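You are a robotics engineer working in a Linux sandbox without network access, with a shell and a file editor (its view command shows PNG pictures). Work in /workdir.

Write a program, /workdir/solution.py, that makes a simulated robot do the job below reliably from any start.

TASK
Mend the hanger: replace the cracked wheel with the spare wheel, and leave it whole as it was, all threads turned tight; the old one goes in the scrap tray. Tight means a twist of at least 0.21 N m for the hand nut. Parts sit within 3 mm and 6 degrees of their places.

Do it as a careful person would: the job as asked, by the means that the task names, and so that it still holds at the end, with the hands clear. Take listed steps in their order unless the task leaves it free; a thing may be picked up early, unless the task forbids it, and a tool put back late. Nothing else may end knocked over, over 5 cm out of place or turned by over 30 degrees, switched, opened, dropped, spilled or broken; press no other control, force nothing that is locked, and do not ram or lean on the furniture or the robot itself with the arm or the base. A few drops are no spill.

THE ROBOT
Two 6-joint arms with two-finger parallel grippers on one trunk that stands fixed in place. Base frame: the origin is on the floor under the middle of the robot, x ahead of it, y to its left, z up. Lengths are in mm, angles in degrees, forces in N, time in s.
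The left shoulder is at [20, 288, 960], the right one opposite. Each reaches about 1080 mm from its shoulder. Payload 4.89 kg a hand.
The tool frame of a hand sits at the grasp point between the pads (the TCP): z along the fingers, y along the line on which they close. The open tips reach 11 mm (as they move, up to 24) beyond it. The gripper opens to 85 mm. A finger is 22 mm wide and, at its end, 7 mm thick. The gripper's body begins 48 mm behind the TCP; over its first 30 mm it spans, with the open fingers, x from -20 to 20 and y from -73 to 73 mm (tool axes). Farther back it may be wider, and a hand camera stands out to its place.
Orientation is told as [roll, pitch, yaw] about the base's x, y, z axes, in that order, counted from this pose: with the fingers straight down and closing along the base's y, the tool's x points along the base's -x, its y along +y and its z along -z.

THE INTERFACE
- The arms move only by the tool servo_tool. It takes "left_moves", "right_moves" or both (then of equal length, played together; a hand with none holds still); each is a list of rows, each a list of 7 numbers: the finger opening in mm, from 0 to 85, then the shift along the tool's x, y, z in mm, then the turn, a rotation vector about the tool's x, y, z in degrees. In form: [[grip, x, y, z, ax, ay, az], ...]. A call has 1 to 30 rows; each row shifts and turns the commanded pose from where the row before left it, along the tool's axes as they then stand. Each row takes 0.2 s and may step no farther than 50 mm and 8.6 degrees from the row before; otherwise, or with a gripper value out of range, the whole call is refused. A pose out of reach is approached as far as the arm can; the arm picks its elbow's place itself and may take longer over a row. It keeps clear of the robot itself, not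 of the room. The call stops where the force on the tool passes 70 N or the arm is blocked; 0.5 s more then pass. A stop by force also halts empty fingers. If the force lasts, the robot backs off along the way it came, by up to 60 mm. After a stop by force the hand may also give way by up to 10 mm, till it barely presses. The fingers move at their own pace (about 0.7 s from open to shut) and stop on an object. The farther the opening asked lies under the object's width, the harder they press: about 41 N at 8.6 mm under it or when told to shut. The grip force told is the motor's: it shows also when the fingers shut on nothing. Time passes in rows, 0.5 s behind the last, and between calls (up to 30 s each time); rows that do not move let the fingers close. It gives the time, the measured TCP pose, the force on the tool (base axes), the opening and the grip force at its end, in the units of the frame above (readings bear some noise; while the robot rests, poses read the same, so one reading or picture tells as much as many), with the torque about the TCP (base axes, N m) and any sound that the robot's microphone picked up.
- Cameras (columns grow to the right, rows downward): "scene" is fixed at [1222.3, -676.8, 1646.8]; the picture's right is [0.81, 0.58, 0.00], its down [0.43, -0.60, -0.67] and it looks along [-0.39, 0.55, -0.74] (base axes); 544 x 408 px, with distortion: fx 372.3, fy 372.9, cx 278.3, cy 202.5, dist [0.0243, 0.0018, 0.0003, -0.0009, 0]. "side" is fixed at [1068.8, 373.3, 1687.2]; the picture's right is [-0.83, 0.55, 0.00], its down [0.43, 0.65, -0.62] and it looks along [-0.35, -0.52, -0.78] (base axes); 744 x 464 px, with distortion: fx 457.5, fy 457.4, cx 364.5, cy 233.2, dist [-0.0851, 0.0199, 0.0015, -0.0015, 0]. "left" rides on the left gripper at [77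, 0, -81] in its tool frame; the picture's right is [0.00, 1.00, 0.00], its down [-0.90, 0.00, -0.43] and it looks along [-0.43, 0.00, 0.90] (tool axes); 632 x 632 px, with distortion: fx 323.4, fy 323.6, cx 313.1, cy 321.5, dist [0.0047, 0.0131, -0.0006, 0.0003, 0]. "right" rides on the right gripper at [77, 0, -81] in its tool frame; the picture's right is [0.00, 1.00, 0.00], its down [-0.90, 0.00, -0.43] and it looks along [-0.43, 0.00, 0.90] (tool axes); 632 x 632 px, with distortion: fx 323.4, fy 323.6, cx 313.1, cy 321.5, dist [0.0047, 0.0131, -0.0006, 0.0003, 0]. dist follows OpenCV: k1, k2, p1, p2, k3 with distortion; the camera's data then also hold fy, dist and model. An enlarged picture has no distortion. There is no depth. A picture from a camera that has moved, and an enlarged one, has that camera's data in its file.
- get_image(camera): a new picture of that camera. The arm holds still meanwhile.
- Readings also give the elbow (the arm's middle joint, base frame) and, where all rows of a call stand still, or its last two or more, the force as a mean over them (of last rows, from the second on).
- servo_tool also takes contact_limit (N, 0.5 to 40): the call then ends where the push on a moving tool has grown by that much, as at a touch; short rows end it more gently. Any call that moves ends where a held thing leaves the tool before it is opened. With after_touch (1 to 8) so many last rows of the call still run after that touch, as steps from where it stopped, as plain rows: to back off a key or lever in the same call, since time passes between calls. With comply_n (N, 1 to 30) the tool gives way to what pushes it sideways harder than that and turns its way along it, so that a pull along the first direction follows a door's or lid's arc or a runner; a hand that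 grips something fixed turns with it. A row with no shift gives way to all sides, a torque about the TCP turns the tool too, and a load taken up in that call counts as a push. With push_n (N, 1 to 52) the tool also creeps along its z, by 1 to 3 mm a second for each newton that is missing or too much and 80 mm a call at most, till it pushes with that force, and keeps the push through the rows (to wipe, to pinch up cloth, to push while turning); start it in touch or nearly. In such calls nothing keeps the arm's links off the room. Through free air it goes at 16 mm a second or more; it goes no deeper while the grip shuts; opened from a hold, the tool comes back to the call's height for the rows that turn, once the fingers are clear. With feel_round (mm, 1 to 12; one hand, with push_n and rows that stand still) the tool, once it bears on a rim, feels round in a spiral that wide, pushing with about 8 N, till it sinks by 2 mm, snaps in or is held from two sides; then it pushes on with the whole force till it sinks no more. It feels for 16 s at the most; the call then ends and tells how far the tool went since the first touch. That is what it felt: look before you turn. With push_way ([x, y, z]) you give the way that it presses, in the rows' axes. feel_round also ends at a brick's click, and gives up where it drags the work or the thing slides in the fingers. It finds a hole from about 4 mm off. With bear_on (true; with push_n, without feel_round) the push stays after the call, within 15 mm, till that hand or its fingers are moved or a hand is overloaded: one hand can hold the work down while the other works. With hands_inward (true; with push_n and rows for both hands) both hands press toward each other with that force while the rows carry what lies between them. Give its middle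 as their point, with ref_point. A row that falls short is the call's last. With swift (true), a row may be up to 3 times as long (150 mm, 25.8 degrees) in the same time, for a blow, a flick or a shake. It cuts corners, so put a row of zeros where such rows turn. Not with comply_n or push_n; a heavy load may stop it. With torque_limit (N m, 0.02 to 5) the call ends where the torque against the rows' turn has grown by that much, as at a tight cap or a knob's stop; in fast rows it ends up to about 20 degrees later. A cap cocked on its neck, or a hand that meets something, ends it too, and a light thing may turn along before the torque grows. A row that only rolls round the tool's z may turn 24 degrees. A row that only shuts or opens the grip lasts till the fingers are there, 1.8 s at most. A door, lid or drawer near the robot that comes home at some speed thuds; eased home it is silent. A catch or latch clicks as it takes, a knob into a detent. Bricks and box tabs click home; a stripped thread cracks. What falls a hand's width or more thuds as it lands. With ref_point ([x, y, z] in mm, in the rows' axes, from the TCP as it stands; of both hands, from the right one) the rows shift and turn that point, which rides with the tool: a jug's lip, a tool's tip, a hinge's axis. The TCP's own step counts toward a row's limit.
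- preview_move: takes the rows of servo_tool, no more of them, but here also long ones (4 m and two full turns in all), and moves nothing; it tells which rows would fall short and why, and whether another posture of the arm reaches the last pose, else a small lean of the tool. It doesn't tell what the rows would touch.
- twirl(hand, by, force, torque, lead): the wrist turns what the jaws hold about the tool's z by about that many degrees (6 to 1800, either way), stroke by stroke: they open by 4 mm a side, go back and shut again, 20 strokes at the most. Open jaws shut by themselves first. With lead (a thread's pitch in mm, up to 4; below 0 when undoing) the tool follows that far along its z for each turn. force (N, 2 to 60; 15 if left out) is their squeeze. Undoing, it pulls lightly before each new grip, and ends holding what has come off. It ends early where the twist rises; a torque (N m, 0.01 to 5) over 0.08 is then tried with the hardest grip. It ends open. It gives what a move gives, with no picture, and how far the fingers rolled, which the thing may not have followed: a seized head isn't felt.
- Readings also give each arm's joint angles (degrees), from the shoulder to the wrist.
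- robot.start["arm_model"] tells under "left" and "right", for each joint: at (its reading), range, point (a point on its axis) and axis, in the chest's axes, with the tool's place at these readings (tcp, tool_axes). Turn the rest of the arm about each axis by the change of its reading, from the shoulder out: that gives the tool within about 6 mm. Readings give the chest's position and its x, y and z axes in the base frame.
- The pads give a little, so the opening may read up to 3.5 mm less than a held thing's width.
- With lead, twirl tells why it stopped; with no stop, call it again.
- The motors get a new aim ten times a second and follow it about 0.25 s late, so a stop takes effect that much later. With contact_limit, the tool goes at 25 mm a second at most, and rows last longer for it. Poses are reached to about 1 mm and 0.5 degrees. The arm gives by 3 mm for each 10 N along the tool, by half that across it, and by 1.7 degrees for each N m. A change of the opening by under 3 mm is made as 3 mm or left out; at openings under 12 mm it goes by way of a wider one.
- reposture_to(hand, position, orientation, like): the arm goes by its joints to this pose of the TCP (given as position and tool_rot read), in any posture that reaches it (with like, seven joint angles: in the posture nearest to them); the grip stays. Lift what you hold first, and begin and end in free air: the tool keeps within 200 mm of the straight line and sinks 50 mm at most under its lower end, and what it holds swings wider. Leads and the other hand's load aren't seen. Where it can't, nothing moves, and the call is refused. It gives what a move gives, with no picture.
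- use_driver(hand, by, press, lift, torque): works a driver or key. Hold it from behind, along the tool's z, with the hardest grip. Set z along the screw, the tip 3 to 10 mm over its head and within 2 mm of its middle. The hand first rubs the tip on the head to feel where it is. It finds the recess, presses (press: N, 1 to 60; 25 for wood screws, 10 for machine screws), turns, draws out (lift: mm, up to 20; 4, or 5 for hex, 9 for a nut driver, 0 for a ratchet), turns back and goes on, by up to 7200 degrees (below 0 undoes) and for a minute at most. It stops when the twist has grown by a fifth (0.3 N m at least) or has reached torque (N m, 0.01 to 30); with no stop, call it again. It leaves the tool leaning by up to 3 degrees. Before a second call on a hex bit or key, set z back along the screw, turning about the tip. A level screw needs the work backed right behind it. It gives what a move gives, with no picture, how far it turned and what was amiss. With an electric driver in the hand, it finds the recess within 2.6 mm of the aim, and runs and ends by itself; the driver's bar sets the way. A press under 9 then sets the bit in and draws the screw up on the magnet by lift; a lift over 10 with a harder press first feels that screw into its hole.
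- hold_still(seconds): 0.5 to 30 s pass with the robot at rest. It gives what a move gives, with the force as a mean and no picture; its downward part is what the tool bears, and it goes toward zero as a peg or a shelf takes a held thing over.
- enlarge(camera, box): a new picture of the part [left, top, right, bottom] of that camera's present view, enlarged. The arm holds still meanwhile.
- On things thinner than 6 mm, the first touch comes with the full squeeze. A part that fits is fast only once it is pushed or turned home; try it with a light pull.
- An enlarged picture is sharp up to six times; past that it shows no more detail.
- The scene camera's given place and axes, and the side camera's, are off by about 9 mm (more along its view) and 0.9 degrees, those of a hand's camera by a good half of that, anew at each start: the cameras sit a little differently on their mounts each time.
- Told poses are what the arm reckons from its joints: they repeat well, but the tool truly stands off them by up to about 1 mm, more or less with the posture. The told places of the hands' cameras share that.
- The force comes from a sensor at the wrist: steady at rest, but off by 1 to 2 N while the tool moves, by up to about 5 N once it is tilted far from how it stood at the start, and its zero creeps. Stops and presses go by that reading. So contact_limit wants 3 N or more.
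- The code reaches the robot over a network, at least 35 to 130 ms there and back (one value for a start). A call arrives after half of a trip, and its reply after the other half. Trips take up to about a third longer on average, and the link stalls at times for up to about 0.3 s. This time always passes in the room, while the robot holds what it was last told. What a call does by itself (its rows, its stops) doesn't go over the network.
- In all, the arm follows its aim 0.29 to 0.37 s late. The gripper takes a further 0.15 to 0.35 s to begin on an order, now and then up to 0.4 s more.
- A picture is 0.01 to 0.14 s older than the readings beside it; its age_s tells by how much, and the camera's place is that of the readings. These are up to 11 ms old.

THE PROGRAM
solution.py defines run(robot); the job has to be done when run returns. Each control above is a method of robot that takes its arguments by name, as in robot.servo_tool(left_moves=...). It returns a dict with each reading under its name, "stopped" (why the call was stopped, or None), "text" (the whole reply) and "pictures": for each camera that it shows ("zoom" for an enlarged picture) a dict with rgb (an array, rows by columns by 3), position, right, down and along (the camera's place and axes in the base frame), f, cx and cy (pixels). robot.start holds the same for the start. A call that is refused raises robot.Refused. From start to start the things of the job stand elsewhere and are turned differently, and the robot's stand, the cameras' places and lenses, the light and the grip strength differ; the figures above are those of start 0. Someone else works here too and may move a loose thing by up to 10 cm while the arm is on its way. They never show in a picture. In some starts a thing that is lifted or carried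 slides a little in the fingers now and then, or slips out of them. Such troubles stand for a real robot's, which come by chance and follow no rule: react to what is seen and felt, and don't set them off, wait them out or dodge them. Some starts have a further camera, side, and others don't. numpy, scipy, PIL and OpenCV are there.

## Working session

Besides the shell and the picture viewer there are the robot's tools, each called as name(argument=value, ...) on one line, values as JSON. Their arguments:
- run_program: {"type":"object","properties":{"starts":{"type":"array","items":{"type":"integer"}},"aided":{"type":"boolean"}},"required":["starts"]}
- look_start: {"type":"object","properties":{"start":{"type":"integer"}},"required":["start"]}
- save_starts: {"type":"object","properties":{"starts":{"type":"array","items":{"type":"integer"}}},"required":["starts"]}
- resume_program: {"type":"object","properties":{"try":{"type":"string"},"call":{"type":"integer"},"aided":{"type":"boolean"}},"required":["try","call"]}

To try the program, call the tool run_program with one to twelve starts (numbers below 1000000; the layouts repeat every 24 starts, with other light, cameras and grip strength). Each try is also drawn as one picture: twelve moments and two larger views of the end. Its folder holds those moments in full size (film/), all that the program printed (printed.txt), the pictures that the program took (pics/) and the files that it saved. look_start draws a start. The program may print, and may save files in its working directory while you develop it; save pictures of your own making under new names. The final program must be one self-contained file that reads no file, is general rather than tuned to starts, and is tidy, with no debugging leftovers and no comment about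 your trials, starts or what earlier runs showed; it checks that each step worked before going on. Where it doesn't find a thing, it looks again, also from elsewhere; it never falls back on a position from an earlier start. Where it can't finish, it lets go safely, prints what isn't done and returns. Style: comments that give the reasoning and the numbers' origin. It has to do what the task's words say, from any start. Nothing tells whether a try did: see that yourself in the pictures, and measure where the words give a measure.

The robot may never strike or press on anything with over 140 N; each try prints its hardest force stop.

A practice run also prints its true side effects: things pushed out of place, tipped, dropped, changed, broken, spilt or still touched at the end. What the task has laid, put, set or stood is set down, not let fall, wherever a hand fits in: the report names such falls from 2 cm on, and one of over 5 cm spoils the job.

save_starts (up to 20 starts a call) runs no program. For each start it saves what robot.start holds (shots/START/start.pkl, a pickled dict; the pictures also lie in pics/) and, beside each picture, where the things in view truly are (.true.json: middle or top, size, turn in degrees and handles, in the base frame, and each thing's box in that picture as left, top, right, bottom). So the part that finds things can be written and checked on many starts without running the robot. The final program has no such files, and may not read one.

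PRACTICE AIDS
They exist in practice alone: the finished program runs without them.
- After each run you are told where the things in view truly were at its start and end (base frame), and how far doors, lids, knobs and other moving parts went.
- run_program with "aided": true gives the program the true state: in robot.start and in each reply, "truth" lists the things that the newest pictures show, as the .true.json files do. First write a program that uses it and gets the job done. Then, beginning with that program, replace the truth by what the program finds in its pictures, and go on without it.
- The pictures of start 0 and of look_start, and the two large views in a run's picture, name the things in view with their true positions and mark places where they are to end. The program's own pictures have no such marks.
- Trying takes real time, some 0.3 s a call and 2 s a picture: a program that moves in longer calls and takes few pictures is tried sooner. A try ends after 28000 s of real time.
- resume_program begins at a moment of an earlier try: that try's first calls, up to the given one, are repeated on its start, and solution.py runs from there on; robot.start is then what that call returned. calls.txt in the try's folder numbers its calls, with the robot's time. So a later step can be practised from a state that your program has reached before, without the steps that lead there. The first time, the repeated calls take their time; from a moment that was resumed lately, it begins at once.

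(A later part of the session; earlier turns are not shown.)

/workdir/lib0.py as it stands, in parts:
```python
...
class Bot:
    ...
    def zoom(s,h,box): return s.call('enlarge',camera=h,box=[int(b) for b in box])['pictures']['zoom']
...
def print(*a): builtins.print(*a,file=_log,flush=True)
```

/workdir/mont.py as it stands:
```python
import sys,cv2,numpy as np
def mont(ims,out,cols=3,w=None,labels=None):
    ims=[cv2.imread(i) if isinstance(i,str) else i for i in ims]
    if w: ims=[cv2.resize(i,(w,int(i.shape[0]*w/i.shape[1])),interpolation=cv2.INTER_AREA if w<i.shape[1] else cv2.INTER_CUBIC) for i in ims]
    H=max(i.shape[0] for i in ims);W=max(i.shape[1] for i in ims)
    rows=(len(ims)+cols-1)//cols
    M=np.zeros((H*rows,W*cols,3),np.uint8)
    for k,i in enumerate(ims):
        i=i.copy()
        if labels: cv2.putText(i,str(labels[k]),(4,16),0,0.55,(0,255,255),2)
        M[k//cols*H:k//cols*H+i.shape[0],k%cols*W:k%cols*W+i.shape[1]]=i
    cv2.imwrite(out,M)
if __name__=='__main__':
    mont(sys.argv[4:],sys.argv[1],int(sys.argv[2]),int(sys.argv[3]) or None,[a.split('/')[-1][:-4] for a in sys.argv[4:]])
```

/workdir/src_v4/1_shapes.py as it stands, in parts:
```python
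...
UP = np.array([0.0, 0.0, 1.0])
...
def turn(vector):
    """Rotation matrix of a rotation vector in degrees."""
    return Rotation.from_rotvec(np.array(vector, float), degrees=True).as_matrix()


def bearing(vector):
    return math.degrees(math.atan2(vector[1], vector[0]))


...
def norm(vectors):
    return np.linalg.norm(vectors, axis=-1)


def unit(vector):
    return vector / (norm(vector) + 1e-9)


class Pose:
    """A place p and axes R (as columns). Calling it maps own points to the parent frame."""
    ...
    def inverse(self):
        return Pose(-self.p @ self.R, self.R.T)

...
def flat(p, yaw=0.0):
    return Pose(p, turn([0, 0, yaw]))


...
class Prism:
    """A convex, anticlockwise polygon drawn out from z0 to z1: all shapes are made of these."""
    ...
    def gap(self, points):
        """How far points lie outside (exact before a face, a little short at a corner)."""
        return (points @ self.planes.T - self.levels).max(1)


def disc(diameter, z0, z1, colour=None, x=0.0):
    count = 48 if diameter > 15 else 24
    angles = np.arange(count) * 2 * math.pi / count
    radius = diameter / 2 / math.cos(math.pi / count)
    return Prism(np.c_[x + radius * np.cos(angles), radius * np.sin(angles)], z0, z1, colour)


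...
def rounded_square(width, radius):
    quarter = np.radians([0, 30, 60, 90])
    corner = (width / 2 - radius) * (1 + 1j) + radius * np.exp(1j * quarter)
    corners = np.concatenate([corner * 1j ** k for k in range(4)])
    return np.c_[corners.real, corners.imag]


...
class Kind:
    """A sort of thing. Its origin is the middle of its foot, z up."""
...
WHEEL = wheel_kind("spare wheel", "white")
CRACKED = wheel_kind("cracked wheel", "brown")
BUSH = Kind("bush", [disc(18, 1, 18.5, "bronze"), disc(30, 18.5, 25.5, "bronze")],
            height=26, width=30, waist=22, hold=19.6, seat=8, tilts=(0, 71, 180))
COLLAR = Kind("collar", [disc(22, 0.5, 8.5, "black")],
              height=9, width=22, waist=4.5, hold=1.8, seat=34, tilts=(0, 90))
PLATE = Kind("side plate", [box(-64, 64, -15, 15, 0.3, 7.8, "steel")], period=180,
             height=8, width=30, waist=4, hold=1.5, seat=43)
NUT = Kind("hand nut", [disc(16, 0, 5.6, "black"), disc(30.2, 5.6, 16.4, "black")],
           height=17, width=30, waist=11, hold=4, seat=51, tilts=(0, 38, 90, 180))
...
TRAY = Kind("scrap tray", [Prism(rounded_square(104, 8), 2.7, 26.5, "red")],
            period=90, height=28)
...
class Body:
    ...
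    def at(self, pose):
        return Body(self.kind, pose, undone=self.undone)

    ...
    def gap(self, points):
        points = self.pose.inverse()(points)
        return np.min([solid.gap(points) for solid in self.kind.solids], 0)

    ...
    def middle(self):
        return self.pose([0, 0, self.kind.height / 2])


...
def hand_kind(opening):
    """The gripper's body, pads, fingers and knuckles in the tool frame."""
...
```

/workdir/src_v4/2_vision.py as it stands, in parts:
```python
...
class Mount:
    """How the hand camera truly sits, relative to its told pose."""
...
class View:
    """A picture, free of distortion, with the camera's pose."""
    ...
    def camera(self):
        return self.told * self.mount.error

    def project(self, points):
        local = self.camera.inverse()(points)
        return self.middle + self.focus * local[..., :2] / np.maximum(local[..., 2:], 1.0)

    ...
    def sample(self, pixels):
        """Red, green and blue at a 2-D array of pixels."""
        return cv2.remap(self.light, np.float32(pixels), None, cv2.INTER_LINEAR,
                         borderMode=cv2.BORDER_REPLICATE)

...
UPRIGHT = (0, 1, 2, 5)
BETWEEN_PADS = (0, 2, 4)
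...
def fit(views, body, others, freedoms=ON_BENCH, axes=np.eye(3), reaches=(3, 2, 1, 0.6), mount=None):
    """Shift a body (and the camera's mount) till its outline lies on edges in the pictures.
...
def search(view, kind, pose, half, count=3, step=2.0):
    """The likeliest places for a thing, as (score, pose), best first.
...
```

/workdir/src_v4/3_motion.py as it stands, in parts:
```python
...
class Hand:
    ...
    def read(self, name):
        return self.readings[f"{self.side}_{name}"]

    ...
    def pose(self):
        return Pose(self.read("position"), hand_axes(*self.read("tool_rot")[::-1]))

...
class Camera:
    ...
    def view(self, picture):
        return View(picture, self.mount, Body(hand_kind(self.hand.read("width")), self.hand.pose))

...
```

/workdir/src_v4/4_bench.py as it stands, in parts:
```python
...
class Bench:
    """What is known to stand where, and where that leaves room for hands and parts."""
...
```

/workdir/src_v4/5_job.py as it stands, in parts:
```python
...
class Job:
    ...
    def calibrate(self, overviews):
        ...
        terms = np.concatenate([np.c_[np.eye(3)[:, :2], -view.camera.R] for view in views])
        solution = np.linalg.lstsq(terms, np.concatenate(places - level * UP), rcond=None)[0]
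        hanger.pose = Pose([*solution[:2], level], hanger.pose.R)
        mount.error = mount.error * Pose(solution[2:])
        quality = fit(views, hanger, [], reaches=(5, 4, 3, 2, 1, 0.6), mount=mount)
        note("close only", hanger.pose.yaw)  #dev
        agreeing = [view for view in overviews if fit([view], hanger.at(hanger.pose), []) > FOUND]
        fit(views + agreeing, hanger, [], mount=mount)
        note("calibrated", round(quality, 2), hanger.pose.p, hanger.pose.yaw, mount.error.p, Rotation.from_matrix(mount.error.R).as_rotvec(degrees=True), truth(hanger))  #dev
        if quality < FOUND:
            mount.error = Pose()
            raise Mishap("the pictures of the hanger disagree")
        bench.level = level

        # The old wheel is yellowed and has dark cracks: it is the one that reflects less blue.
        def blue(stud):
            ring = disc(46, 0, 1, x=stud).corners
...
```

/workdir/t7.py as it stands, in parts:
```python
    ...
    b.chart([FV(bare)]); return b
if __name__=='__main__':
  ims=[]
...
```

View /tmp/m.png

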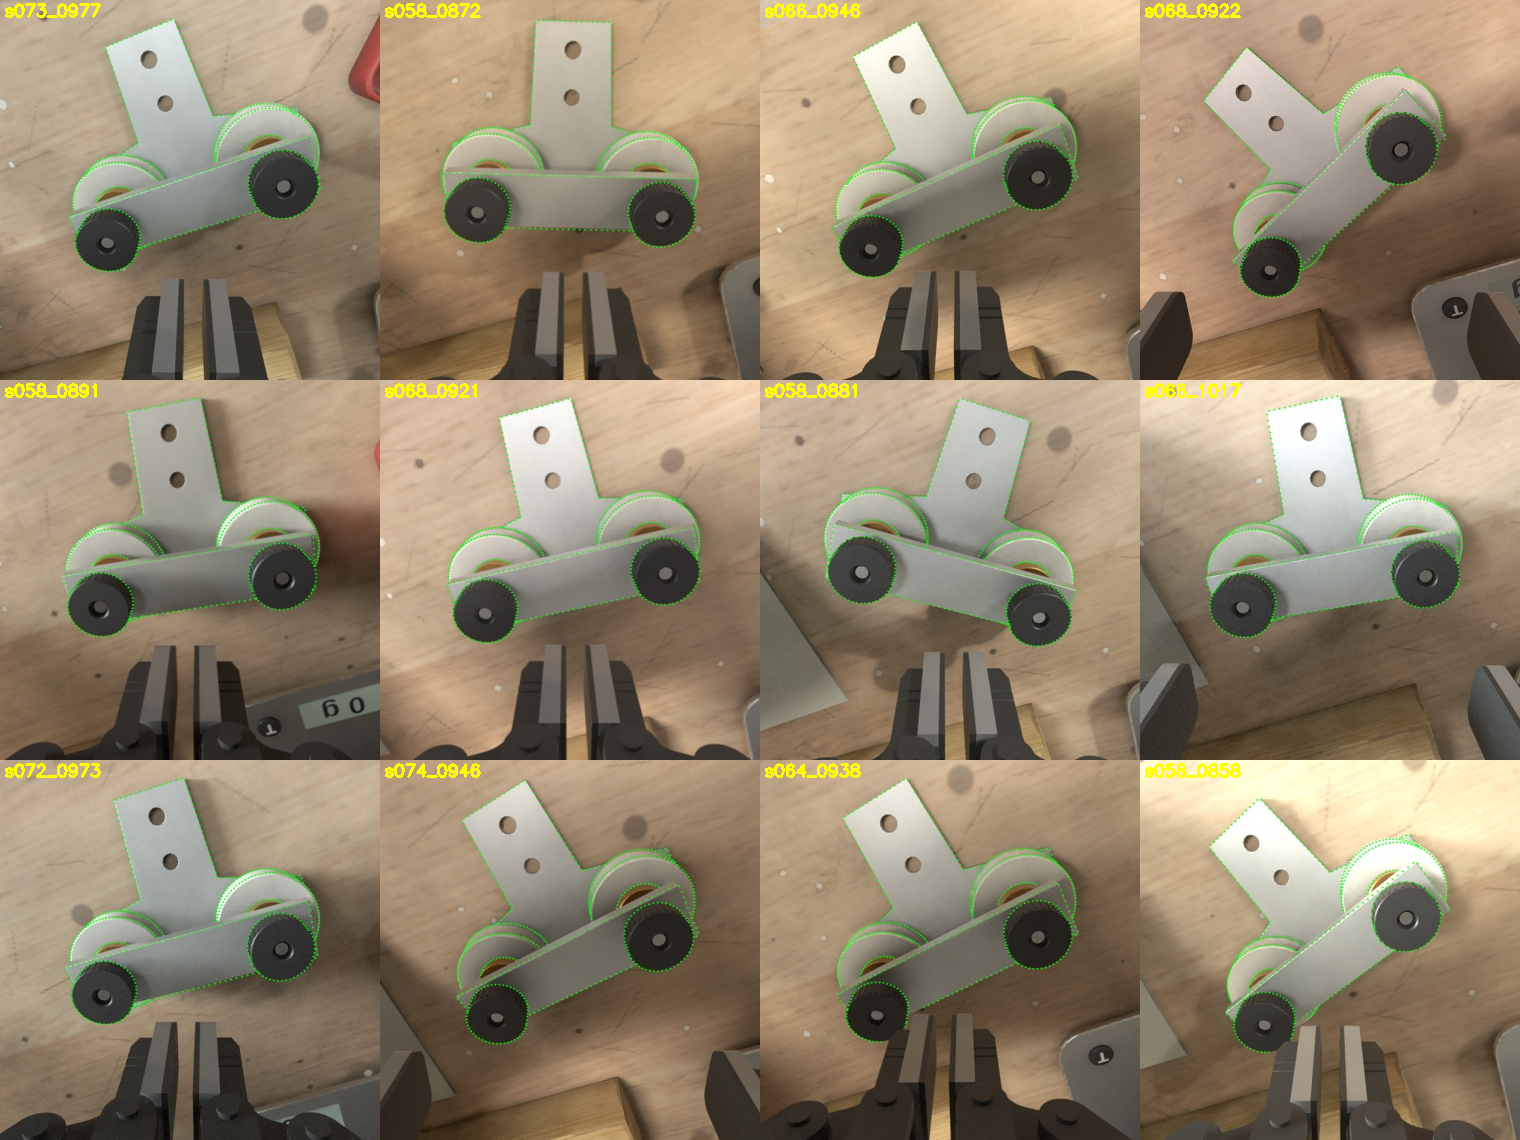

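```bash
cd /workdir && python3 mont.py /tmp/m.png 3 500 runs/020_start123/s*_0422.jpg runs/020_start123/s*_0506.jpg runs/020_start136/s*_0459.jpg >/dev/null; ls runs/020_start123/s*_0422.jpg runs/020_start123/s*_0506.jpg runs/020_start136/s*_0459.jpg runs/020_start131/s*_0942.jpg runs/020_start137/s*_0884.jpg; python3 mont.py /tmp/m.png 3 520 $(ls runs/020_start123/s*_0422.jpg | head -1) $(ls runs/020_start123/s*_0506.jpg | head -1) $(ls runs/020_start136/s*_0459.jpg|head -1) runs/020_start131/s*_0942.jpg runs/020_start137/s*_0884.jpg runs/020_start121/s*_0976.jpg; grep -h 'in hand.*wheel' runs/019*/log.txt runs/020*/log.txt | tr -d , | cut -c1-70
```

```text
runs/020_start123/s019_0422.jpg
runs/020_start123/s020_0422.jpg
runs/020_start123/s021_0422.jpg
runs/020_start123/s033_0506.jpg
runs/020_start123/s034_0506.jpg
runs/020_start131/s072_0942.jpg
runs/020_start136/s022_0459.jpg
runs/020_start136/s023_0459.jpg
runs/020_start137/s058_0884.jpg
731.0 in hand cracked wheel 0.75 [0.7 -0.0 -1.6] 0.2 0.46 [841.5 38.5 
762.9 in hand spare wheel 0.92 [0.7 -0.0 -1.0] 0.4 0.18 [842.3 -211.7 
421.5 in hand cracked wheel 0.62 [1.0 0.0 -2.3] 3.6 0.76 [710.4 191.7 
452.6 in hand spare wheel 0.96 [1.1 -0.0 -0.6] 0.6 0.45 [726.9 -53.9 9
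428.6 in hand cracked wheel 0.87 [0.5 -0.0 -1.0] 1.0 0.17 [718.7 166.6
456.8 in hand spare wheel 0.97 [0.8 0.0 -1.2] 0.3 0.04 [702.9 -9.3 948
428.8 in hand cracked wheel 0.99 [-0.6 -0.0 -1.0] 0.8 1.11 [780.8 142.
459.4 in hand spare wheel 0.79 [0.6 -0.0 -2.9] 5.8 1.41 [854.6 -120.7 
436.0 in hand cracked wheel 0.88 [0.4 0.0 -1.4] 0.3 0.53 [798.4 72.4 9
465.3 in hand spare wheel 0.97 [0.2 0.0 -0.8] 0.2 0.37 [800.9 -159.0 9
429.4 in hand cracked wheel 0.88 [-2.2 0.0 1.4] 1.1 1.04 [734.7 234.8 
461.5 in hand spare wheel 0.83 [-2.0 0.0 0.9] 1.0 1.03 [814.4 -26.9 94
467.3 in hand cracked wheel 0.74 [0.2 0.0 -1.5] 0.5 0.68 [788.2 267.5 
496.1 in hand spare wheel 0.88 [1.3 0.0 -1.7] 0.5 0.18 [799.0 -30.3 94
422.2 in hand cracked wheel 0.87 [0.6 0.0 -4.7] 8.5 3.13 [882.2 117.0 
430.2 in hand cracked wheel 0.96 [1.0 0.0 1.6] 8.8 1.75 [751.0 -322.1 
431.9 in hand cracked wheel 0.99 [-0.6 0.0 0.3] 0.1 0.32 [751.7 -322.9
464.3 in hand cracked wheel 0.85 [1.1 0.0 -3.5] 7.9 1.85 [881.2 115.7 
473.1 in hand cracked wheel 0.88 [0.3 -0.0 1.7] 7.1 1.24 [753.3 -322.6
474.2 in hand cracked wheel 0.94 [-0.5 -0.0 -0.6] 0.8 0.71 [752.0 -323
506.7 in hand cracked wheel 0.86 [-2.0 -0.0 1.5] 1.2 0.85 [881.5 116.0
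536.0 in hand spare wheel 0.95 [0.9 0.0 -0.9] 0.7 0.22 [818.7 -28.2 94
458.8 in hand cracked wheel 0.94 [0.4 0.0 -0.5] 0.2 0.04 [811.2 -57.5 
490.1 in hand spare wheel 0.9 [-1.7 0.0 0.7] 1.0 0.77 [837.2 -184.6 94
405.7 in hand cracked wheel 0.87 [0.7 0.0 -2.0] 0.6 0.67 [888.2 112.3 
436.9 in hand spare wheel 0.95 [0.3 0.0 -0.3] 0.1 0.04 [865.9 -48.3 94
410.9 in hand cracked wheel 0.77 [-1.7 0.0 1.9] 3.2 0.5 [860.8 32.0 94
438.6 in hand spare wheel 0.69 [1.3 -0.0 -1.8] 3.4 0.29 [878.2 -212.7 
432.7 in hand cracked wheel 0.86 [0.0 -0.0 -1.2] 0.3 0.74 [830.8 62.8 
463.9 in hand spare wheel 0.97 [0.5 0.0 -0.6] 0.5 0.04 [795.0 -216.4 9
426.2 in hand cracked wheel 0.91 [0.1 -0.0 -1.6] 0.0 0.79 [861.5 174.7
459.5 in hand spare wheel 0.74 [2.8 0.0 -4.7] 3.7 3.45 [847.9 -28.5 94
492.4 in hand spare wheel 0.96 [0.9 0.0 -1.2] 0.2 0.1 [848.9 -28.8 946
426.5 in hand cracked wheel 0.83 [0.7 0.0 1.0] 8.6 1.22 [863.5 78.9 94
429.1 in hand cracked wheel 0.81 [-0.7 0.0 0.7] 0.1 0.05 [863.4 79.6 9
456.6 in hand spare wheel 0.76 [2.3 0.0 -2.8] 4.0 1.62 [841.9 -113.1 9
417.5 in hand cracked wheel 0.94 [-0.2 0.0 -1.1] 4.4 0.86 [855.7 61.7 
447.1 in hand spare wheel 1.0 [0.3 0.0 -0.6] 0.3 0.19 [845.5 -71.5 946
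474.3 in hand cracked wheel 0.8 [1.1 -0.0 1.1] 8.8 1.57 [839.7 110.2 9
475.9 in hand cracked wheel 0.79 [-0.3 0.0 -0.3] 0.0 0.43 [840.1 111.0
507.8 in hand spare wheel 0.91 [0.7 -0.0 -0.6] 0.1 0.21 [764.6 -166.5 
427.1 in hand cracked wheel 0.95 [1.0 0.0 -1.0] 0.7 0.15 [745.9 101.3 
457.1 in hand spare wheel 0.86 [-0.2 0.0 -1.0] 2.1 0.81 [747.9 -179.6 
409.9 in hand cracked wheel 0.97 [0.3 -0.0 -0.8] 0.6 0.21 [764.3 31.8 
441.5 in hand spare wheel 0.87 [1.7 0.0 -1.7] 0.5 0.55 [840.9 -121.7 9
```

View /tmp/m.png

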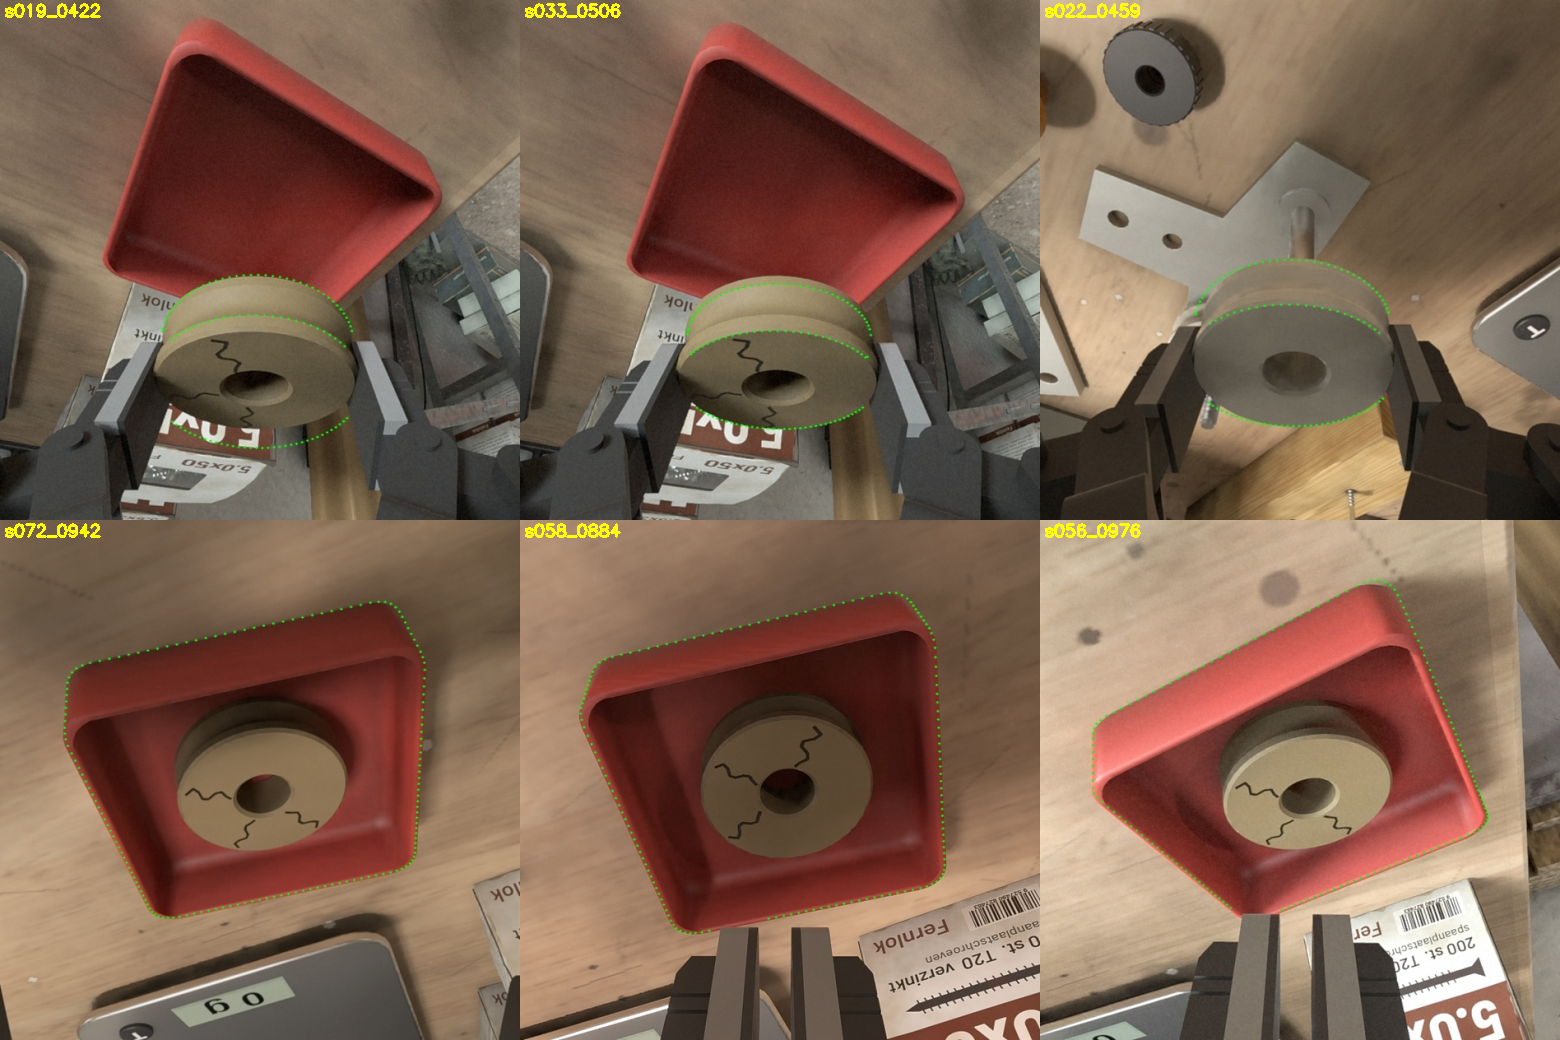

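```bash
cd /workdir && cat t18.py; echo ----; cat t17.py | head -50; ls runs/020_start123/pics | head -30; sed -n 1,12p runs/020_start123/calls.txt | cut -c1-200; cat runs/020_start123/pics/$(ls runs/020_start123/pics | grep zoom.json | head -1)
```

```text
exec(open('t7.py').read().split("if __name__")[0])
note=lambda *a:None
b=layout(18); p=b.part(BUSH,-45); b.mount(p,None)
for yaw in (0,30,60):
  p.pose=flat([834,-144,860],yaw)*lying(BUSH,71)
  for pitch in (0,-16,-32):
    pose=stances(p)[0][0][1]*grip_on(BUSH,pitch); shape=hand_kind(35)
    print(yaw,pitch,pose.p.round(),hand_angles(pose).round(),spare_reach('right',pose),can_turn_to('right',pose),Body(shape,pose).lowest,b.arm_room('right',pose),clearance(pose,shape,b.obstacles(p)))
print(b.leaflet.min(0),b.leaflet.max(0))
----
import sys
exec(open('t7.py').read().split("if __name__")[0])
note=lambda *a:None
for s,x,y,yaws in [(10,894,-291,[201]),(1,838,35,[231]),(5,661,-76,[4]),(3,700,0,range(0,360,30))]:
    b=layout(s); j=Job.__new__(Job); j.bench=b
    ps=(b.part(NUT,-45),b.part(NUT,45),b.part(PLATE),b.part(COLLAR,-45),b.part(BUSH,-45)); home={}
    for p in ps:
        sp=b.free_spot(p); b.mount(p,None); p.pose=sp
    for yaw in yaws:
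        p.pose=flat([x,y,860],yaw)*lying(BUSH,71); goals=ways_down(b.free_spot(p),BUSH); out=[]
        for pitch in range(-48,49,16):
            for places in stances(p):
                sc,pose=b.hand_at(p,places,grip_on(BUSH,pitch),35)
                if pose: out.append('%d/%d:%.0f,%.0f'%(*hand_angles(pose)[:2].round(),sc,b.hand_at(p,goals,closed_grip(p,pose),36)[0]))
        print(s,yaw,'arm',round(b.arm_room('right',Pose([x,y,890],hand_axes(0)))),'gap',min((round(o.gap(p.vertices).min()),o.kind.name) for o in b.bodies(p)),*out,flush=True)
000_left.json
000_left.png
000_right.json
000_right.png
000_scene.json
000_scene.png
000_side.json
000_side.png
001_right.json
001_right.png
005_right.json
005_right.png
008_right.json
008_right.png
011_right.json
011_right.png
015_right.json
015_right.png
016_zoom.json
016_zoom.png
020_zoom.json
020_zoom.png
023_zoom.json
023_zoom.png
027_zoom.json
027_zoom.png
036_zoom.json
036_zoom.png
050_zoom.json
050_zoom.png
1 0.1 s get_image
2 2.2 s servo_tool
3 3.3 s servo_tool
4 4.8 s servo_tool
5 4.9 s get_image
6 6.6 s servo_tool
7 6.7 s get_image
8 9.3 s servo_tool
9 10.2 s servo_tool
10 10.2 s get_image
11 15.0 s servo_tool
12 17.5 s servo_tool
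{"position": [714.0, -33.0, 1141.2], "right": [0.0046, 1.0, 0.0006], "down": [0.9024, -0.0045, 0.4309], "along": [0.4309, -0.0014, -0.9024], "f": 852.9, "cx": 455.5, "cy": 369.5, "age_s": 0.021}
```

```bash
cd /workdir && cat > t21.py <<'EOF'
# offline dataset from dev logs: in-hand and confirm pictures
import os,sys,re,glob,json,ast
exec(''.join(open('src/'+f).read() for f in sorted(os.listdir('src')) if f[0].isdigit()))
note=lambda *a:None
KINDS={k.name:k for k in (WHEEL,CRACKED,BUSH,COLLAR,PLATE,NUT,TRAY)}
CAM=Pose([77,0,-81],np.column_stack([[0,1,0],[-.9028,0,-.43],[-.43,0,.9028]]))
def cases(pat,names,what):
    for r in sorted(glob.glob(pat)):
        calls=[l.split() for l in open(r+'/calls.txt')]
        z=[(float(c[1]),int(c[0])) for c in calls if c[3]=='enlarge']
        m=Mount()
        for l in open(r+'/log.txt'):
            L=[ast.literal_eval(x) for x in re.findall(r'\[[-\d., e]+\]',l) if ',' in x]
            if ' calibrated ' in l: m.error=Pose(L[1],turn(L[2]))
            for n in names:
                if f' {what} {n} ' in l:
                    t=float(l.split()[0]); k=min(z,key=lambda a:abs(a[0]-t))[1]
                    f='%s/pics/%03d_zoom'%(r,k)
                    if not os.path.exists(f+'.png'): continue
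                    p=json.load(open(f+'.json')); p['rgb']=cv2.imread(f+'.png')[...,::-1]
                    cam=Pose(p['position'],Rotation.from_matrix(np.column_stack([p[a] for a in ('right','down','along')])).as_matrix())
                    tool=cam*CAM.inverse()
                    w=KINDS[n].width if what=='in hand' else 60
                    yield r[-3:],t,n,l,L,View(p,m,Body(hand_kind(w),tool)),tool
if __name__=='__main__':
    ims=[]
    for r,t,n,l,L,v,tool in cases('runs/020_*',['spare wheel','cracked wheel'],'confirm'):
        # side profile toward the camera: radius 29 cylinder, z -3..22
        c=np.array(L[0]); b=math.radians(bearing(v.camera.p-c))
        a=b+np.linspace(-.5,.5,60); zz=np.arange(22,-4,-.05)
        g=np.dstack([29*np.cos(a)[None]+0*zz[:,None],29*np.sin(a)[None]+0*zz[:,None],zz[:,None]+0*a[None]])+c
        im=v.sample(v.project(g)); im=im/im.max()*255
        im=np.uint8(im[...,::-1]).copy()
        for z in range(0,20,2): cv2.line(im,(0,int((22-z)*20)),(6 if z%10 else 14,int((22-z)*20)),(0,255,0))
        d=v.camera.p-c; cv2.putText(im,'%d'%math.degrees(math.atan2(norm(d[:2])-29,d[2])),(18,14),0,.5,(0,0,255))
        ims.append(im)
    cv2.imwrite('/tmp/m.png',np.hstack(ims[:25]))
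EOF
python3 t21.py
```

```text
(no output)
```

View /tmp/m.png

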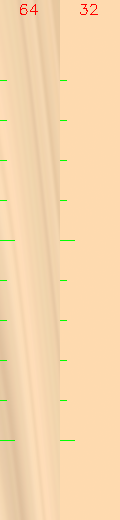

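```bash
cd /workdir && ls runs/020_start123/pics/*zoom.png | wc -l; grep -c enlarge runs/020_start123/calls.txt; ls runs/020_start123/pics/*zoom.png | tail -3;  grep enlarge runs/020_start123/calls.txt | tail -3
python3 - <<'EOF'
s=open('t21.py').read()
s=s.replace("z=[(float(c[1]),int(c[0])) for c in calls if c[3]=='enlarge']","z=list(zip([float(c[1]) for c in calls if c[3]=='enlarge'],sorted(int(os.path.basename(f).split('_')[0]) for f in glob.glob(r+'/pics/*zoom.png'))))")
open('t21.py','w').write(s)
EOF
python3 t21.py
```

```text
53
53
runs/020_start123/pics/572_zoom.png
runs/020_start123/pics/574_zoom.png
runs/020_start123/pics/577_zoom.png
517 968.3 s enlarge
519 970.1 s enlarge
522 973.1 s enlarge
```

View /tmp/m.png

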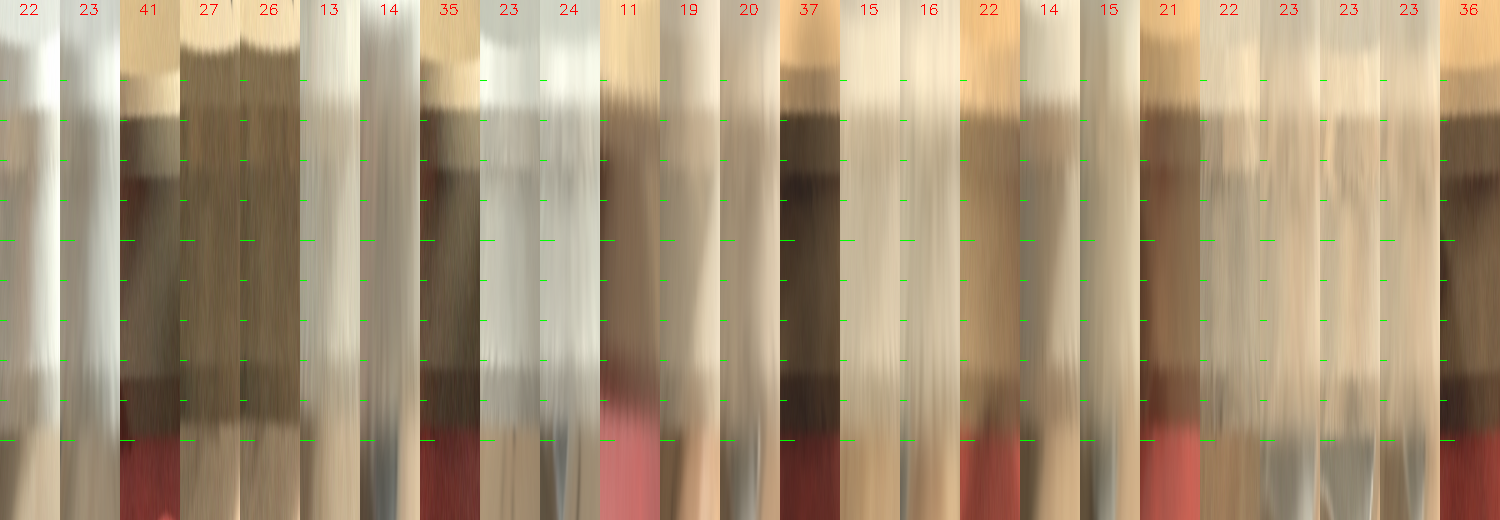

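```bash
cd /workdir && cat > t22.py <<'EOF'
exec(open('t21.py').read().split("if __name__")[0])
def K(solids): return Kind('w',solids,height=18,width=58,waist=9)
c='white'
MODELS={'now':WHEEL,
 'sil':K([disc(57.8,.8,2.4,c),disc(57.8,2.4,16.1),disc(57.8,16.1,16.7,c)]),
 'sil+bore':K([disc(57.8,.8,2.4,c),disc(57.8,2.4,16.1),disc(57.8,16.1,16.5,c),disc(18.4,16.6,16.7,c)]),
 'now+bore':K([disc(57.8,.8,2.4,c),disc(46,2.4,16.1),disc(57.8,16.1,16.5,c),disc(18.4,16.6,16.7,c)]),
 'two+bore':K([disc(57.8,.8,2.4,c),disc(46,2.4,13.5),disc(57.8,13.5,13.7,c),disc(57.6,13.7,16.3),disc(57.8,16.3,16.5,c),disc(18.4,16.6,16.7,c)]),
}
def check(view,tool,expected):
    def fitted(x=0,z=0,angle=0):
        waist=Pose(expected.pose([0,0,expected.kind.waist]),tool.R)
        trial=expected.at(waist*Pose([x,0,z],turn([0,angle,0]))*waist.inverse()*expected.pose)
        return fit([view],trial,[],BETWEEN_PADS,tool.R),trial
    q,seen=fitted()
    if q<.85:
        w=max((fitted(x,z,a) for x in (-6,0,6) for z in (-4,0,4) for a in range(-30,31,6)),key=lambda o:o[0])
        if w[0]>q+.15: q,seen=w
    return q,seen
def err(view,true,seen):
    slide,sight=seen.middle-true.middle,unit(true.middle-view.camera.p)
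    return norm(slide-np.clip(slide@sight,-2,2)*sight),(true.pose.inverse()*seen.pose).tilt
if __name__=='__main__':
  done=set(); print(list(MODELS))
  for r,t,n,l,L,v,tool in cases(sys.argv[1],['spare wheel','cracked wheel'],'in hand'):
    if (r,n) in done: continue
    done.add((r,n)); out=[]
    for k in MODELS.values():
        true=Body(k,flat(np.array(L[1])-9*UP)); q,seen=check(v,tool,true)
        out.append('%.2f %.1f %4.1f'%(q,*err(v,true,seen)))
    print(r,n[0],' | '.join(out),flush=True)
EOF
python3 t22.py 'runs/020_start1[2-3][1-6]' > /tmp/a.txt & python3 t22.py 'runs/020_start13[7-9]' > /tmp/b.txt; python3 t22.py 'runs/020_start14*' >> /tmp/b.txt;  python3 t22.py 'runs/019_start10[46]' >> /tmp/b.txt; wait; cat /tmp/a.txt; grep -v now /tmp/b.txt
```

```text
['now', 'sil', 'sil+bore', 'now+bore', 'two+bore']
121 c 0.72 0.5  1.1 | 1.00 0.5  1.2 | 0.84 0.6  1.4 | 0.66 0.7  1.0 | 0.81 0.8  0.7
121 s 0.85 0.2  0.7 | 1.00 0.4  1.1 | 0.99 0.3  1.5 | 0.83 0.3  1.2 | 0.79 0.3  1.0
123 c 0.83 3.2  8.7 | 0.99 0.1  0.8 | 0.87 0.2  0.8 | 0.72 0.2  0.8 | 0.79 0.3  0.6
123 s 0.92 0.1  1.2 | 0.93 0.4  1.5 | 0.97 0.3  1.1 | 0.94 0.2  0.6 | 0.91 0.2  0.6
126 c 0.94 0.1  0.6 | 1.00 0.1  1.2 | 1.00 0.0  1.4 | 0.87 0.0  1.3 | 0.84 0.0  1.2
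126 s 0.90 0.8  1.1 | 0.96 0.3  0.9 | 0.94 0.3  1.2 | 0.77 0.2  1.2 | 0.82 0.2  0.9
131 c 0.90 0.6  0.6 | 0.99 0.4  1.4 | 0.87 0.5  1.3 | 0.73 0.6  0.7 | 0.85 0.7  0.6
131 s 0.82 0.1  0.8 | 1.00 0.2  1.1 | 1.00 0.1  1.5 | 0.83 0.1  1.5 | 0.76 0.1  1.4
134 c 0.81 0.5  0.9 | 1.00 0.4  1.4 | 0.99 0.5  1.3 | 0.86 0.6  1.1 | 0.89 0.6  0.8
134 s 0.67 0.4  3.7 | 1.00 0.6  0.9 | 1.00 0.6  1.3 | 0.85 0.6  1.3 | 0.74 0.6  1.2
135 c 0.84 0.7  0.6 | 1.00 0.5  1.5 | 0.99 0.6  1.7 | 0.85 0.6  1.6 | 0.77 0.7  1.2
135 s 0.98 0.0  0.6 | 0.99 0.1  1.1 | 0.99 0.1  1.4 | 0.90 0.0  1.2 | 0.84 0.0  1.2
136 c 0.86 0.7  0.6 | 0.99 0.4  1.5 | 0.86 0.5  1.6 | 0.82 0.8  0.6 | 0.86 0.7  0.7
136 s 0.71 3.0  3.4 | 0.86 0.4  1.5 | 0.89 0.4  1.9 | 0.75 0.3  1.7 | 0.71 0.3  1.7
137 c 0.82 1.2  8.4 | 1.00 0.2  1.0 | 1.00 0.1  0.6 | 0.97 0.1  0.7 | 0.92 0.1  0.7
137 s 0.79 1.4  3.9 | 0.77 1.4  4.1 | 0.64 0.7  1.1 | 0.70 1.9  3.9 | 0.72 1.7  3.7
139 c 0.98 1.0  4.6 | 1.00 1.0  4.3 | 0.99 0.5  0.9 | 0.95 0.5  1.0 | 0.93 0.5  1.0
139 s 0.99 0.3  0.6 | 1.00 0.0  1.8 | 0.98 0.2  1.3 | 0.98 0.2  0.9 | 0.96 0.2  0.9
140 c 0.86 1.5  8.9 | 1.00 0.5  1.1 | 0.99 0.4  0.9 | 0.92 0.4  0.9 | 0.89 0.4  0.9
140 s 0.91 0.1  0.6 | 0.96 0.3  1.2 | 0.98 0.2  1.4 | 0.85 0.2  1.3 | 0.81 0.2  1.2
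141 c 0.96 0.2  1.0 | 0.99 0.4  1.0 | 0.99 0.4  1.4 | 0.96 0.3  0.7 | 0.88 0.2  0.6
141 s 0.87 0.8  2.1 | 1.00 0.2  1.1 | 1.00 0.2  1.6 | 0.84 0.2  1.6 | 0.73 0.2  1.5
143 c 0.98 0.2  0.9 | 1.00 0.0  1.0 | 1.00 0.1  1.2 | 0.88 0.1  0.8 | 0.89 0.1  0.8
143 s 0.81 0.3  0.6 | 0.95 0.5  1.2 | 0.83 0.4  1.4 | 0.74 0.3  1.0 | 0.73 0.3  0.9
104 c 0.90 0.4  1.8 | 1.00 0.2  0.8 | 0.98 0.1  0.9 | 0.81 0.1  0.8 | 0.77 0.1  0.8
104 s 0.95 0.4  0.6 | 1.00 0.6  1.0 | 0.98 0.5  1.4 | 0.88 0.5  1.1 | 0.87 0.5  1.0
106 c 1.00 1.1  0.9 | 1.00 0.9  0.9 | 0.98 1.0  1.0 | 0.83 1.0  0.6 | 0.95 1.1  0.6
106 s 0.84 0.2  0.7 | 0.97 0.2  0.9 | 1.00 0.2  1.5 | 0.81 0.2  1.5 | 0.82 0.2  1.3
```

```bash
cd /workdir && cat > t23.py <<'EOF'
exec(open('t22.py').read().split("\nif __name__")[0])
if sys.argv[1]=='w':
  R=[]
  for r,t,n,l,L,v,tool in cases('runs/020*',['spare wheel','cracked wheel'],'confirm'):
    row=[]
    for k in ('now','sil'):
        k=MODELS[k]
        for s in k.solids:
            if s.colour: s.colour='white' if n[0]=='s' else 'brown'
        b=Body(k,flat(np.array(L[0])+[1,-1,0])); q=fit([v],b,[]); sc,p=search(v,k,flat(L[0]),16,1)[0]
        row+=[q,norm(b.pose.p-L[0]),sc,norm(p.p-L[0])]
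    R.append(row)
  R=np.array(R); print(np.percentile(R,[0,10,50,90,100],axis=0).round(2))
else:
  C=[(v,flat(L[0],float(l.split(']')[1].split()[0]))) for r,t,n,l,L,v,tool in cases('runs/0[12][90]_start1*',['scrap tray'],'confirm') if t>780]
  print(len(C))
  for w in (102,103,104):
    for rad in (8,10):
      for z0,z1 in ((2.7,26.5),(1.5,27.5),(2.7,27.5),(1.5,26.5)):
        k=Kind('t',[Prism(rounded_square(w,rad),z0,z1,'red')],90,28)
        q=[fit([v],Body(k,p),[]) for v,p in C]; print(w,rad,z0,z1,np.percentile(q,[0,20,50]).round(2))
EOF
python3 t23.py w > /tmp/a.txt & python3 t23.py t; wait; cat /tmp/a.txt
```

```text
21
102 8 2.7 26.5 [0.6  0.69 0.77]
102 8 1.5 27.5 [0.44 0.63 0.7 ]
102 8 2.7 27.5 [0.58 0.67 0.79]
102 8 1.5 26.5 [0.61 0.71 0.74]
102 10 2.7 26.5 [0.6  0.7  0.78]
102 10 1.5 27.5 [0.5  0.57 0.65]
102 10 2.7 27.5 [0.54 0.7  0.74]
102 10 1.5 26.5 [0.62 0.67 0.74]
103 8 2.7 26.5 [0.56 0.61 0.79]
103 8 1.5 27.5 [0.54 0.68 0.73]
103 8 2.7 27.5 [0.51 0.6  0.74]
103 8 1.5 26.5 [0.43 0.58 0.7 ]
103 10 2.7 26.5 [0.55 0.65 0.78]
103 10 1.5 27.5 [0.56 0.67 0.72]
103 10 2.7 27.5 [0.53 0.58 0.7 ]
103 10 1.5 26.5 [0.47 0.57 0.64]
104 8 2.7 26.5 [0.39 0.52 0.65]
104 8 1.5 27.5 [0.67 0.78 0.84]
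104 8 2.7 27.5 [0.75 0.82 0.91]
104 8 1.5 26.5 [0.57 0.68 0.72]
104 10 2.7 26.5 [0.42 0.52 0.59]
104 10 1.5 27.5 [0.58 0.68 0.75]
104 10 2.7 27.5 [0.66 0.7  0.78]
104 10 1.5 26.5 [0.51 0.61 0.68]
[[ 0.74  0.02  0.53  0.    0.83  0.02  0.51  0.  ]
 [ 0.88  0.05  0.81  0.    0.9   0.06  0.94  0.  ]
 [ 0.98  0.13  0.84  2.    0.99  0.17  1.    2.83]
 [ 1.    0.23  0.9   4.47  1.    0.29  1.    4.47]
 [ 1.    0.28  0.95 10.2   1.    0.54  1.    6.  ]]
```

```bash
cd /workdir && cat > t24.py <<'EOF'
exec(open('t22.py').read().split("\nif __name__")[0])
if sys.argv[1]=='t':
  C=[(v,flat(L[0],float(l.split(']')[1].split()[0])),[Body(CRACKED,flat(tool([0,0,14])-9*UP))] if t<780 else []) for r,t,n,l,L,v,tool in cases('runs/0[12][90]_start1*',['scrap tray'],'confirm')]
  print(len(C))
  for w in (103.5,104):
    for rad in (7,8):
      for z0,z1 in ((2.7,26.5),(2.7,27.5),(2.2,27.5),(3.3,27.5),(2.7,28)):
        k=Kind('t',[Prism(rounded_square(w,rad),z0,z1,'red')],90,28)
        q=[fit([v],Body(k,p),o) for v,p,o in C]; print(w,rad,z0,z1,np.percentile(q,[0,10,20,50]).round(2))
else:
  for r in sorted(glob.glob('runs/0[12][90]_start1*')):
    log=open(r+'/log.txt').read().split('\n'); G=lambda key:[ast.literal_eval(x) for x in re.findall(r'\[[-\d., e]+\]',next(l for l in log if key in l))]
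    H,e,a=G(' calibrated '); S=G('found spare')[0]; m=Mount(); m.error=Pose(e,turn(a)); views=[]
    for f in sorted(glob.glob(r+'/pics/*right.png'))[2:6]:
        p=json.load(open(f[:-3]+'json')); p['rgb']=cv2.imread(f)[...,::-1]
        cam=Pose(p['position'],Rotation.from_matrix(np.column_stack([p[a] for a in ('right','down','along')])).as_matrix())
        views.append(View(p,m,Body(hand_kind(85),cam*CAM.inverse())))
    out=[]
    for mid in (46,57.8):
        for k in (WHEEL,CRACKED): k.solids[1]=disc(mid,2.4,16.1)
        hk=Bench().hanger.kind; hs=[]
        for sc,pose in search(views[1],hk,Pose([800,-100,H[2]]),300):
            b=Body(hk,pose); hs.append((sc*fit([views[1]],b,[],UPRIGHT,reaches=(4,3,2,2)),b))
        hs.sort(key=lambda x:-x[0]); hb=hs[0][1]; good=bad=0
        for v in views:
            for sc,pose in search(v,WHEEL,Pose(H),450):
                b=Body(WHEEL,pose)
                if hb.gap(b.middle[None])>4:
                    q=sc*fit([v],b,[hb])
                    if norm(b.pose.p-S)<5: good=max(good,q)
                    else: bad=max(bad,q)
        out.append('H %.2f/%.2f e%.1f W %.2f/%.2f'%(hs[0][0],hs[1][0],norm(hb.pose.p-H),good,bad))
    print(r[-3:],' | '.join(out),flush=True)
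EOF
python3 t24.py w > /tmp/a.txt & python3 t24.py t; wait; cat /tmp/a.txt
```

```text
43
103.5 7 2.7 26.5 [0.37 0.44 0.56 0.69]
103.5 7 2.7 27.5 [0.55 0.62 0.68 0.77]
103.5 7 2.2 27.5 [0.55 0.62 0.66 0.75]
103.5 7 3.3 27.5 [0.54 0.6  0.68 0.78]
103.5 7 2.7 28 [0.62 0.73 0.78 0.85]
103.5 8 2.7 26.5 [0.5  0.53 0.56 0.68]
103.5 8 2.7 27.5 [0.57 0.68 0.69 0.76]
103.5 8 2.2 27.5 [0.56 0.67 0.69 0.76]
103.5 8 3.3 27.5 [0.52 0.6  0.69 0.78]
103.5 8 2.7 28 [0.67 0.74 0.78 0.87]
104 7 2.7 26.5 [0.41 0.56 0.62 0.72]
104 7 2.7 27.5 [0.72 0.76 0.81 0.86]
104 7 2.2 27.5 [0.71 0.79 0.8  0.86]
104 7 3.3 27.5 [0.68 0.76 0.8  0.86]
104 7 2.7 28 [0.59 0.69 0.73 0.82]
104 8 2.7 26.5 [0.39 0.53 0.6  0.72]
104 8 2.7 27.5 [0.75 0.83 0.89 0.91]
104 8 2.2 27.5 [0.73 0.82 0.83 0.9 ]
104 8 3.3 27.5 [0.77 0.84 0.88 0.93]
104 8 2.7 28 [0.64 0.73 0.77 0.9 ]
103 H 0.61/0.20 e0.7 W 0.91/0.41 | H 0.64/0.20 e1.2 W 0.98/0.45
104 H 0.55/0.12 e0.5 W 0.88/0.38 | H 0.62/0.16 e0.6 W 0.96/0.43
105 H 0.56/0.14 e1.2 W 0.88/0.40 | H 0.64/0.13 e1.0 W 1.00/0.46
106 H 0.57/0.18 e0.5 W 0.88/0.46 | H 0.61/0.16 e0.6 W 1.00/0.42
108 H 0.64/0.19 e0.7 W 0.93/0.45 | H 0.66/0.22 e0.9 W 0.95/0.46
109 H 0.60/0.12 e1.2 W 0.78/0.42 | H 0.66/0.13 e1.3 W 1.00/0.46
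121 H 0.60/0.23 e0.2 W 0.82/0.42 | H 0.61/0.14 e0.7 W 0.98/0.45
123 H 0.54/0.19 e1.0 W 0.83/0.16 | H 0.61/0.21 e1.4 W 0.94/0.36
126 H 0.63/0.21 e0.5 W 0.90/0.49 | H 0.67/0.20 e0.3 W 1.00/0.40
131 H 0.61/0.17 e0.6 W 0.87/0.41 | H 0.63/0.17 e0.4 W 0.99/0.46
134 H 0.58/0.19 e1.2 W 0.89/0.43 | H 0.60/0.18 e1.0 W 0.99/0.36
135 H 0.62/0.26 e0.3 W 0.85/0.47 | H 0.63/0.21 e0.8 W 0.95/0.52
136 H 0.59/0.18 e0.9 W 0.82/0.35 | H 0.62/0.19 e0.7 W 0.92/0.44
137 H 0.62/0.22 e0.1 W 0.91/0.47 | H 0.63/0.22 e1.1 W 0.97/0.44
139 H 0.51/0.18 e0.5 W 0.75/0.48 | H 0.54/0.18 e1.0 W 0.98/0.38
140 H 0.56/0.16 e1.3 W 0.87/0.25 | H 0.64/0.14 e1.1 W 0.94/0.33
141 H 0.59/0.20 e0.5 W 0.94/0.46 | H 0.63/0.21 e0.6 W 1.00/0.41
143 H 0.63/0.22 e0.5 W 0.81/0.43 | H 0.64/0.20 e1.8 W 0.98/0.41
```

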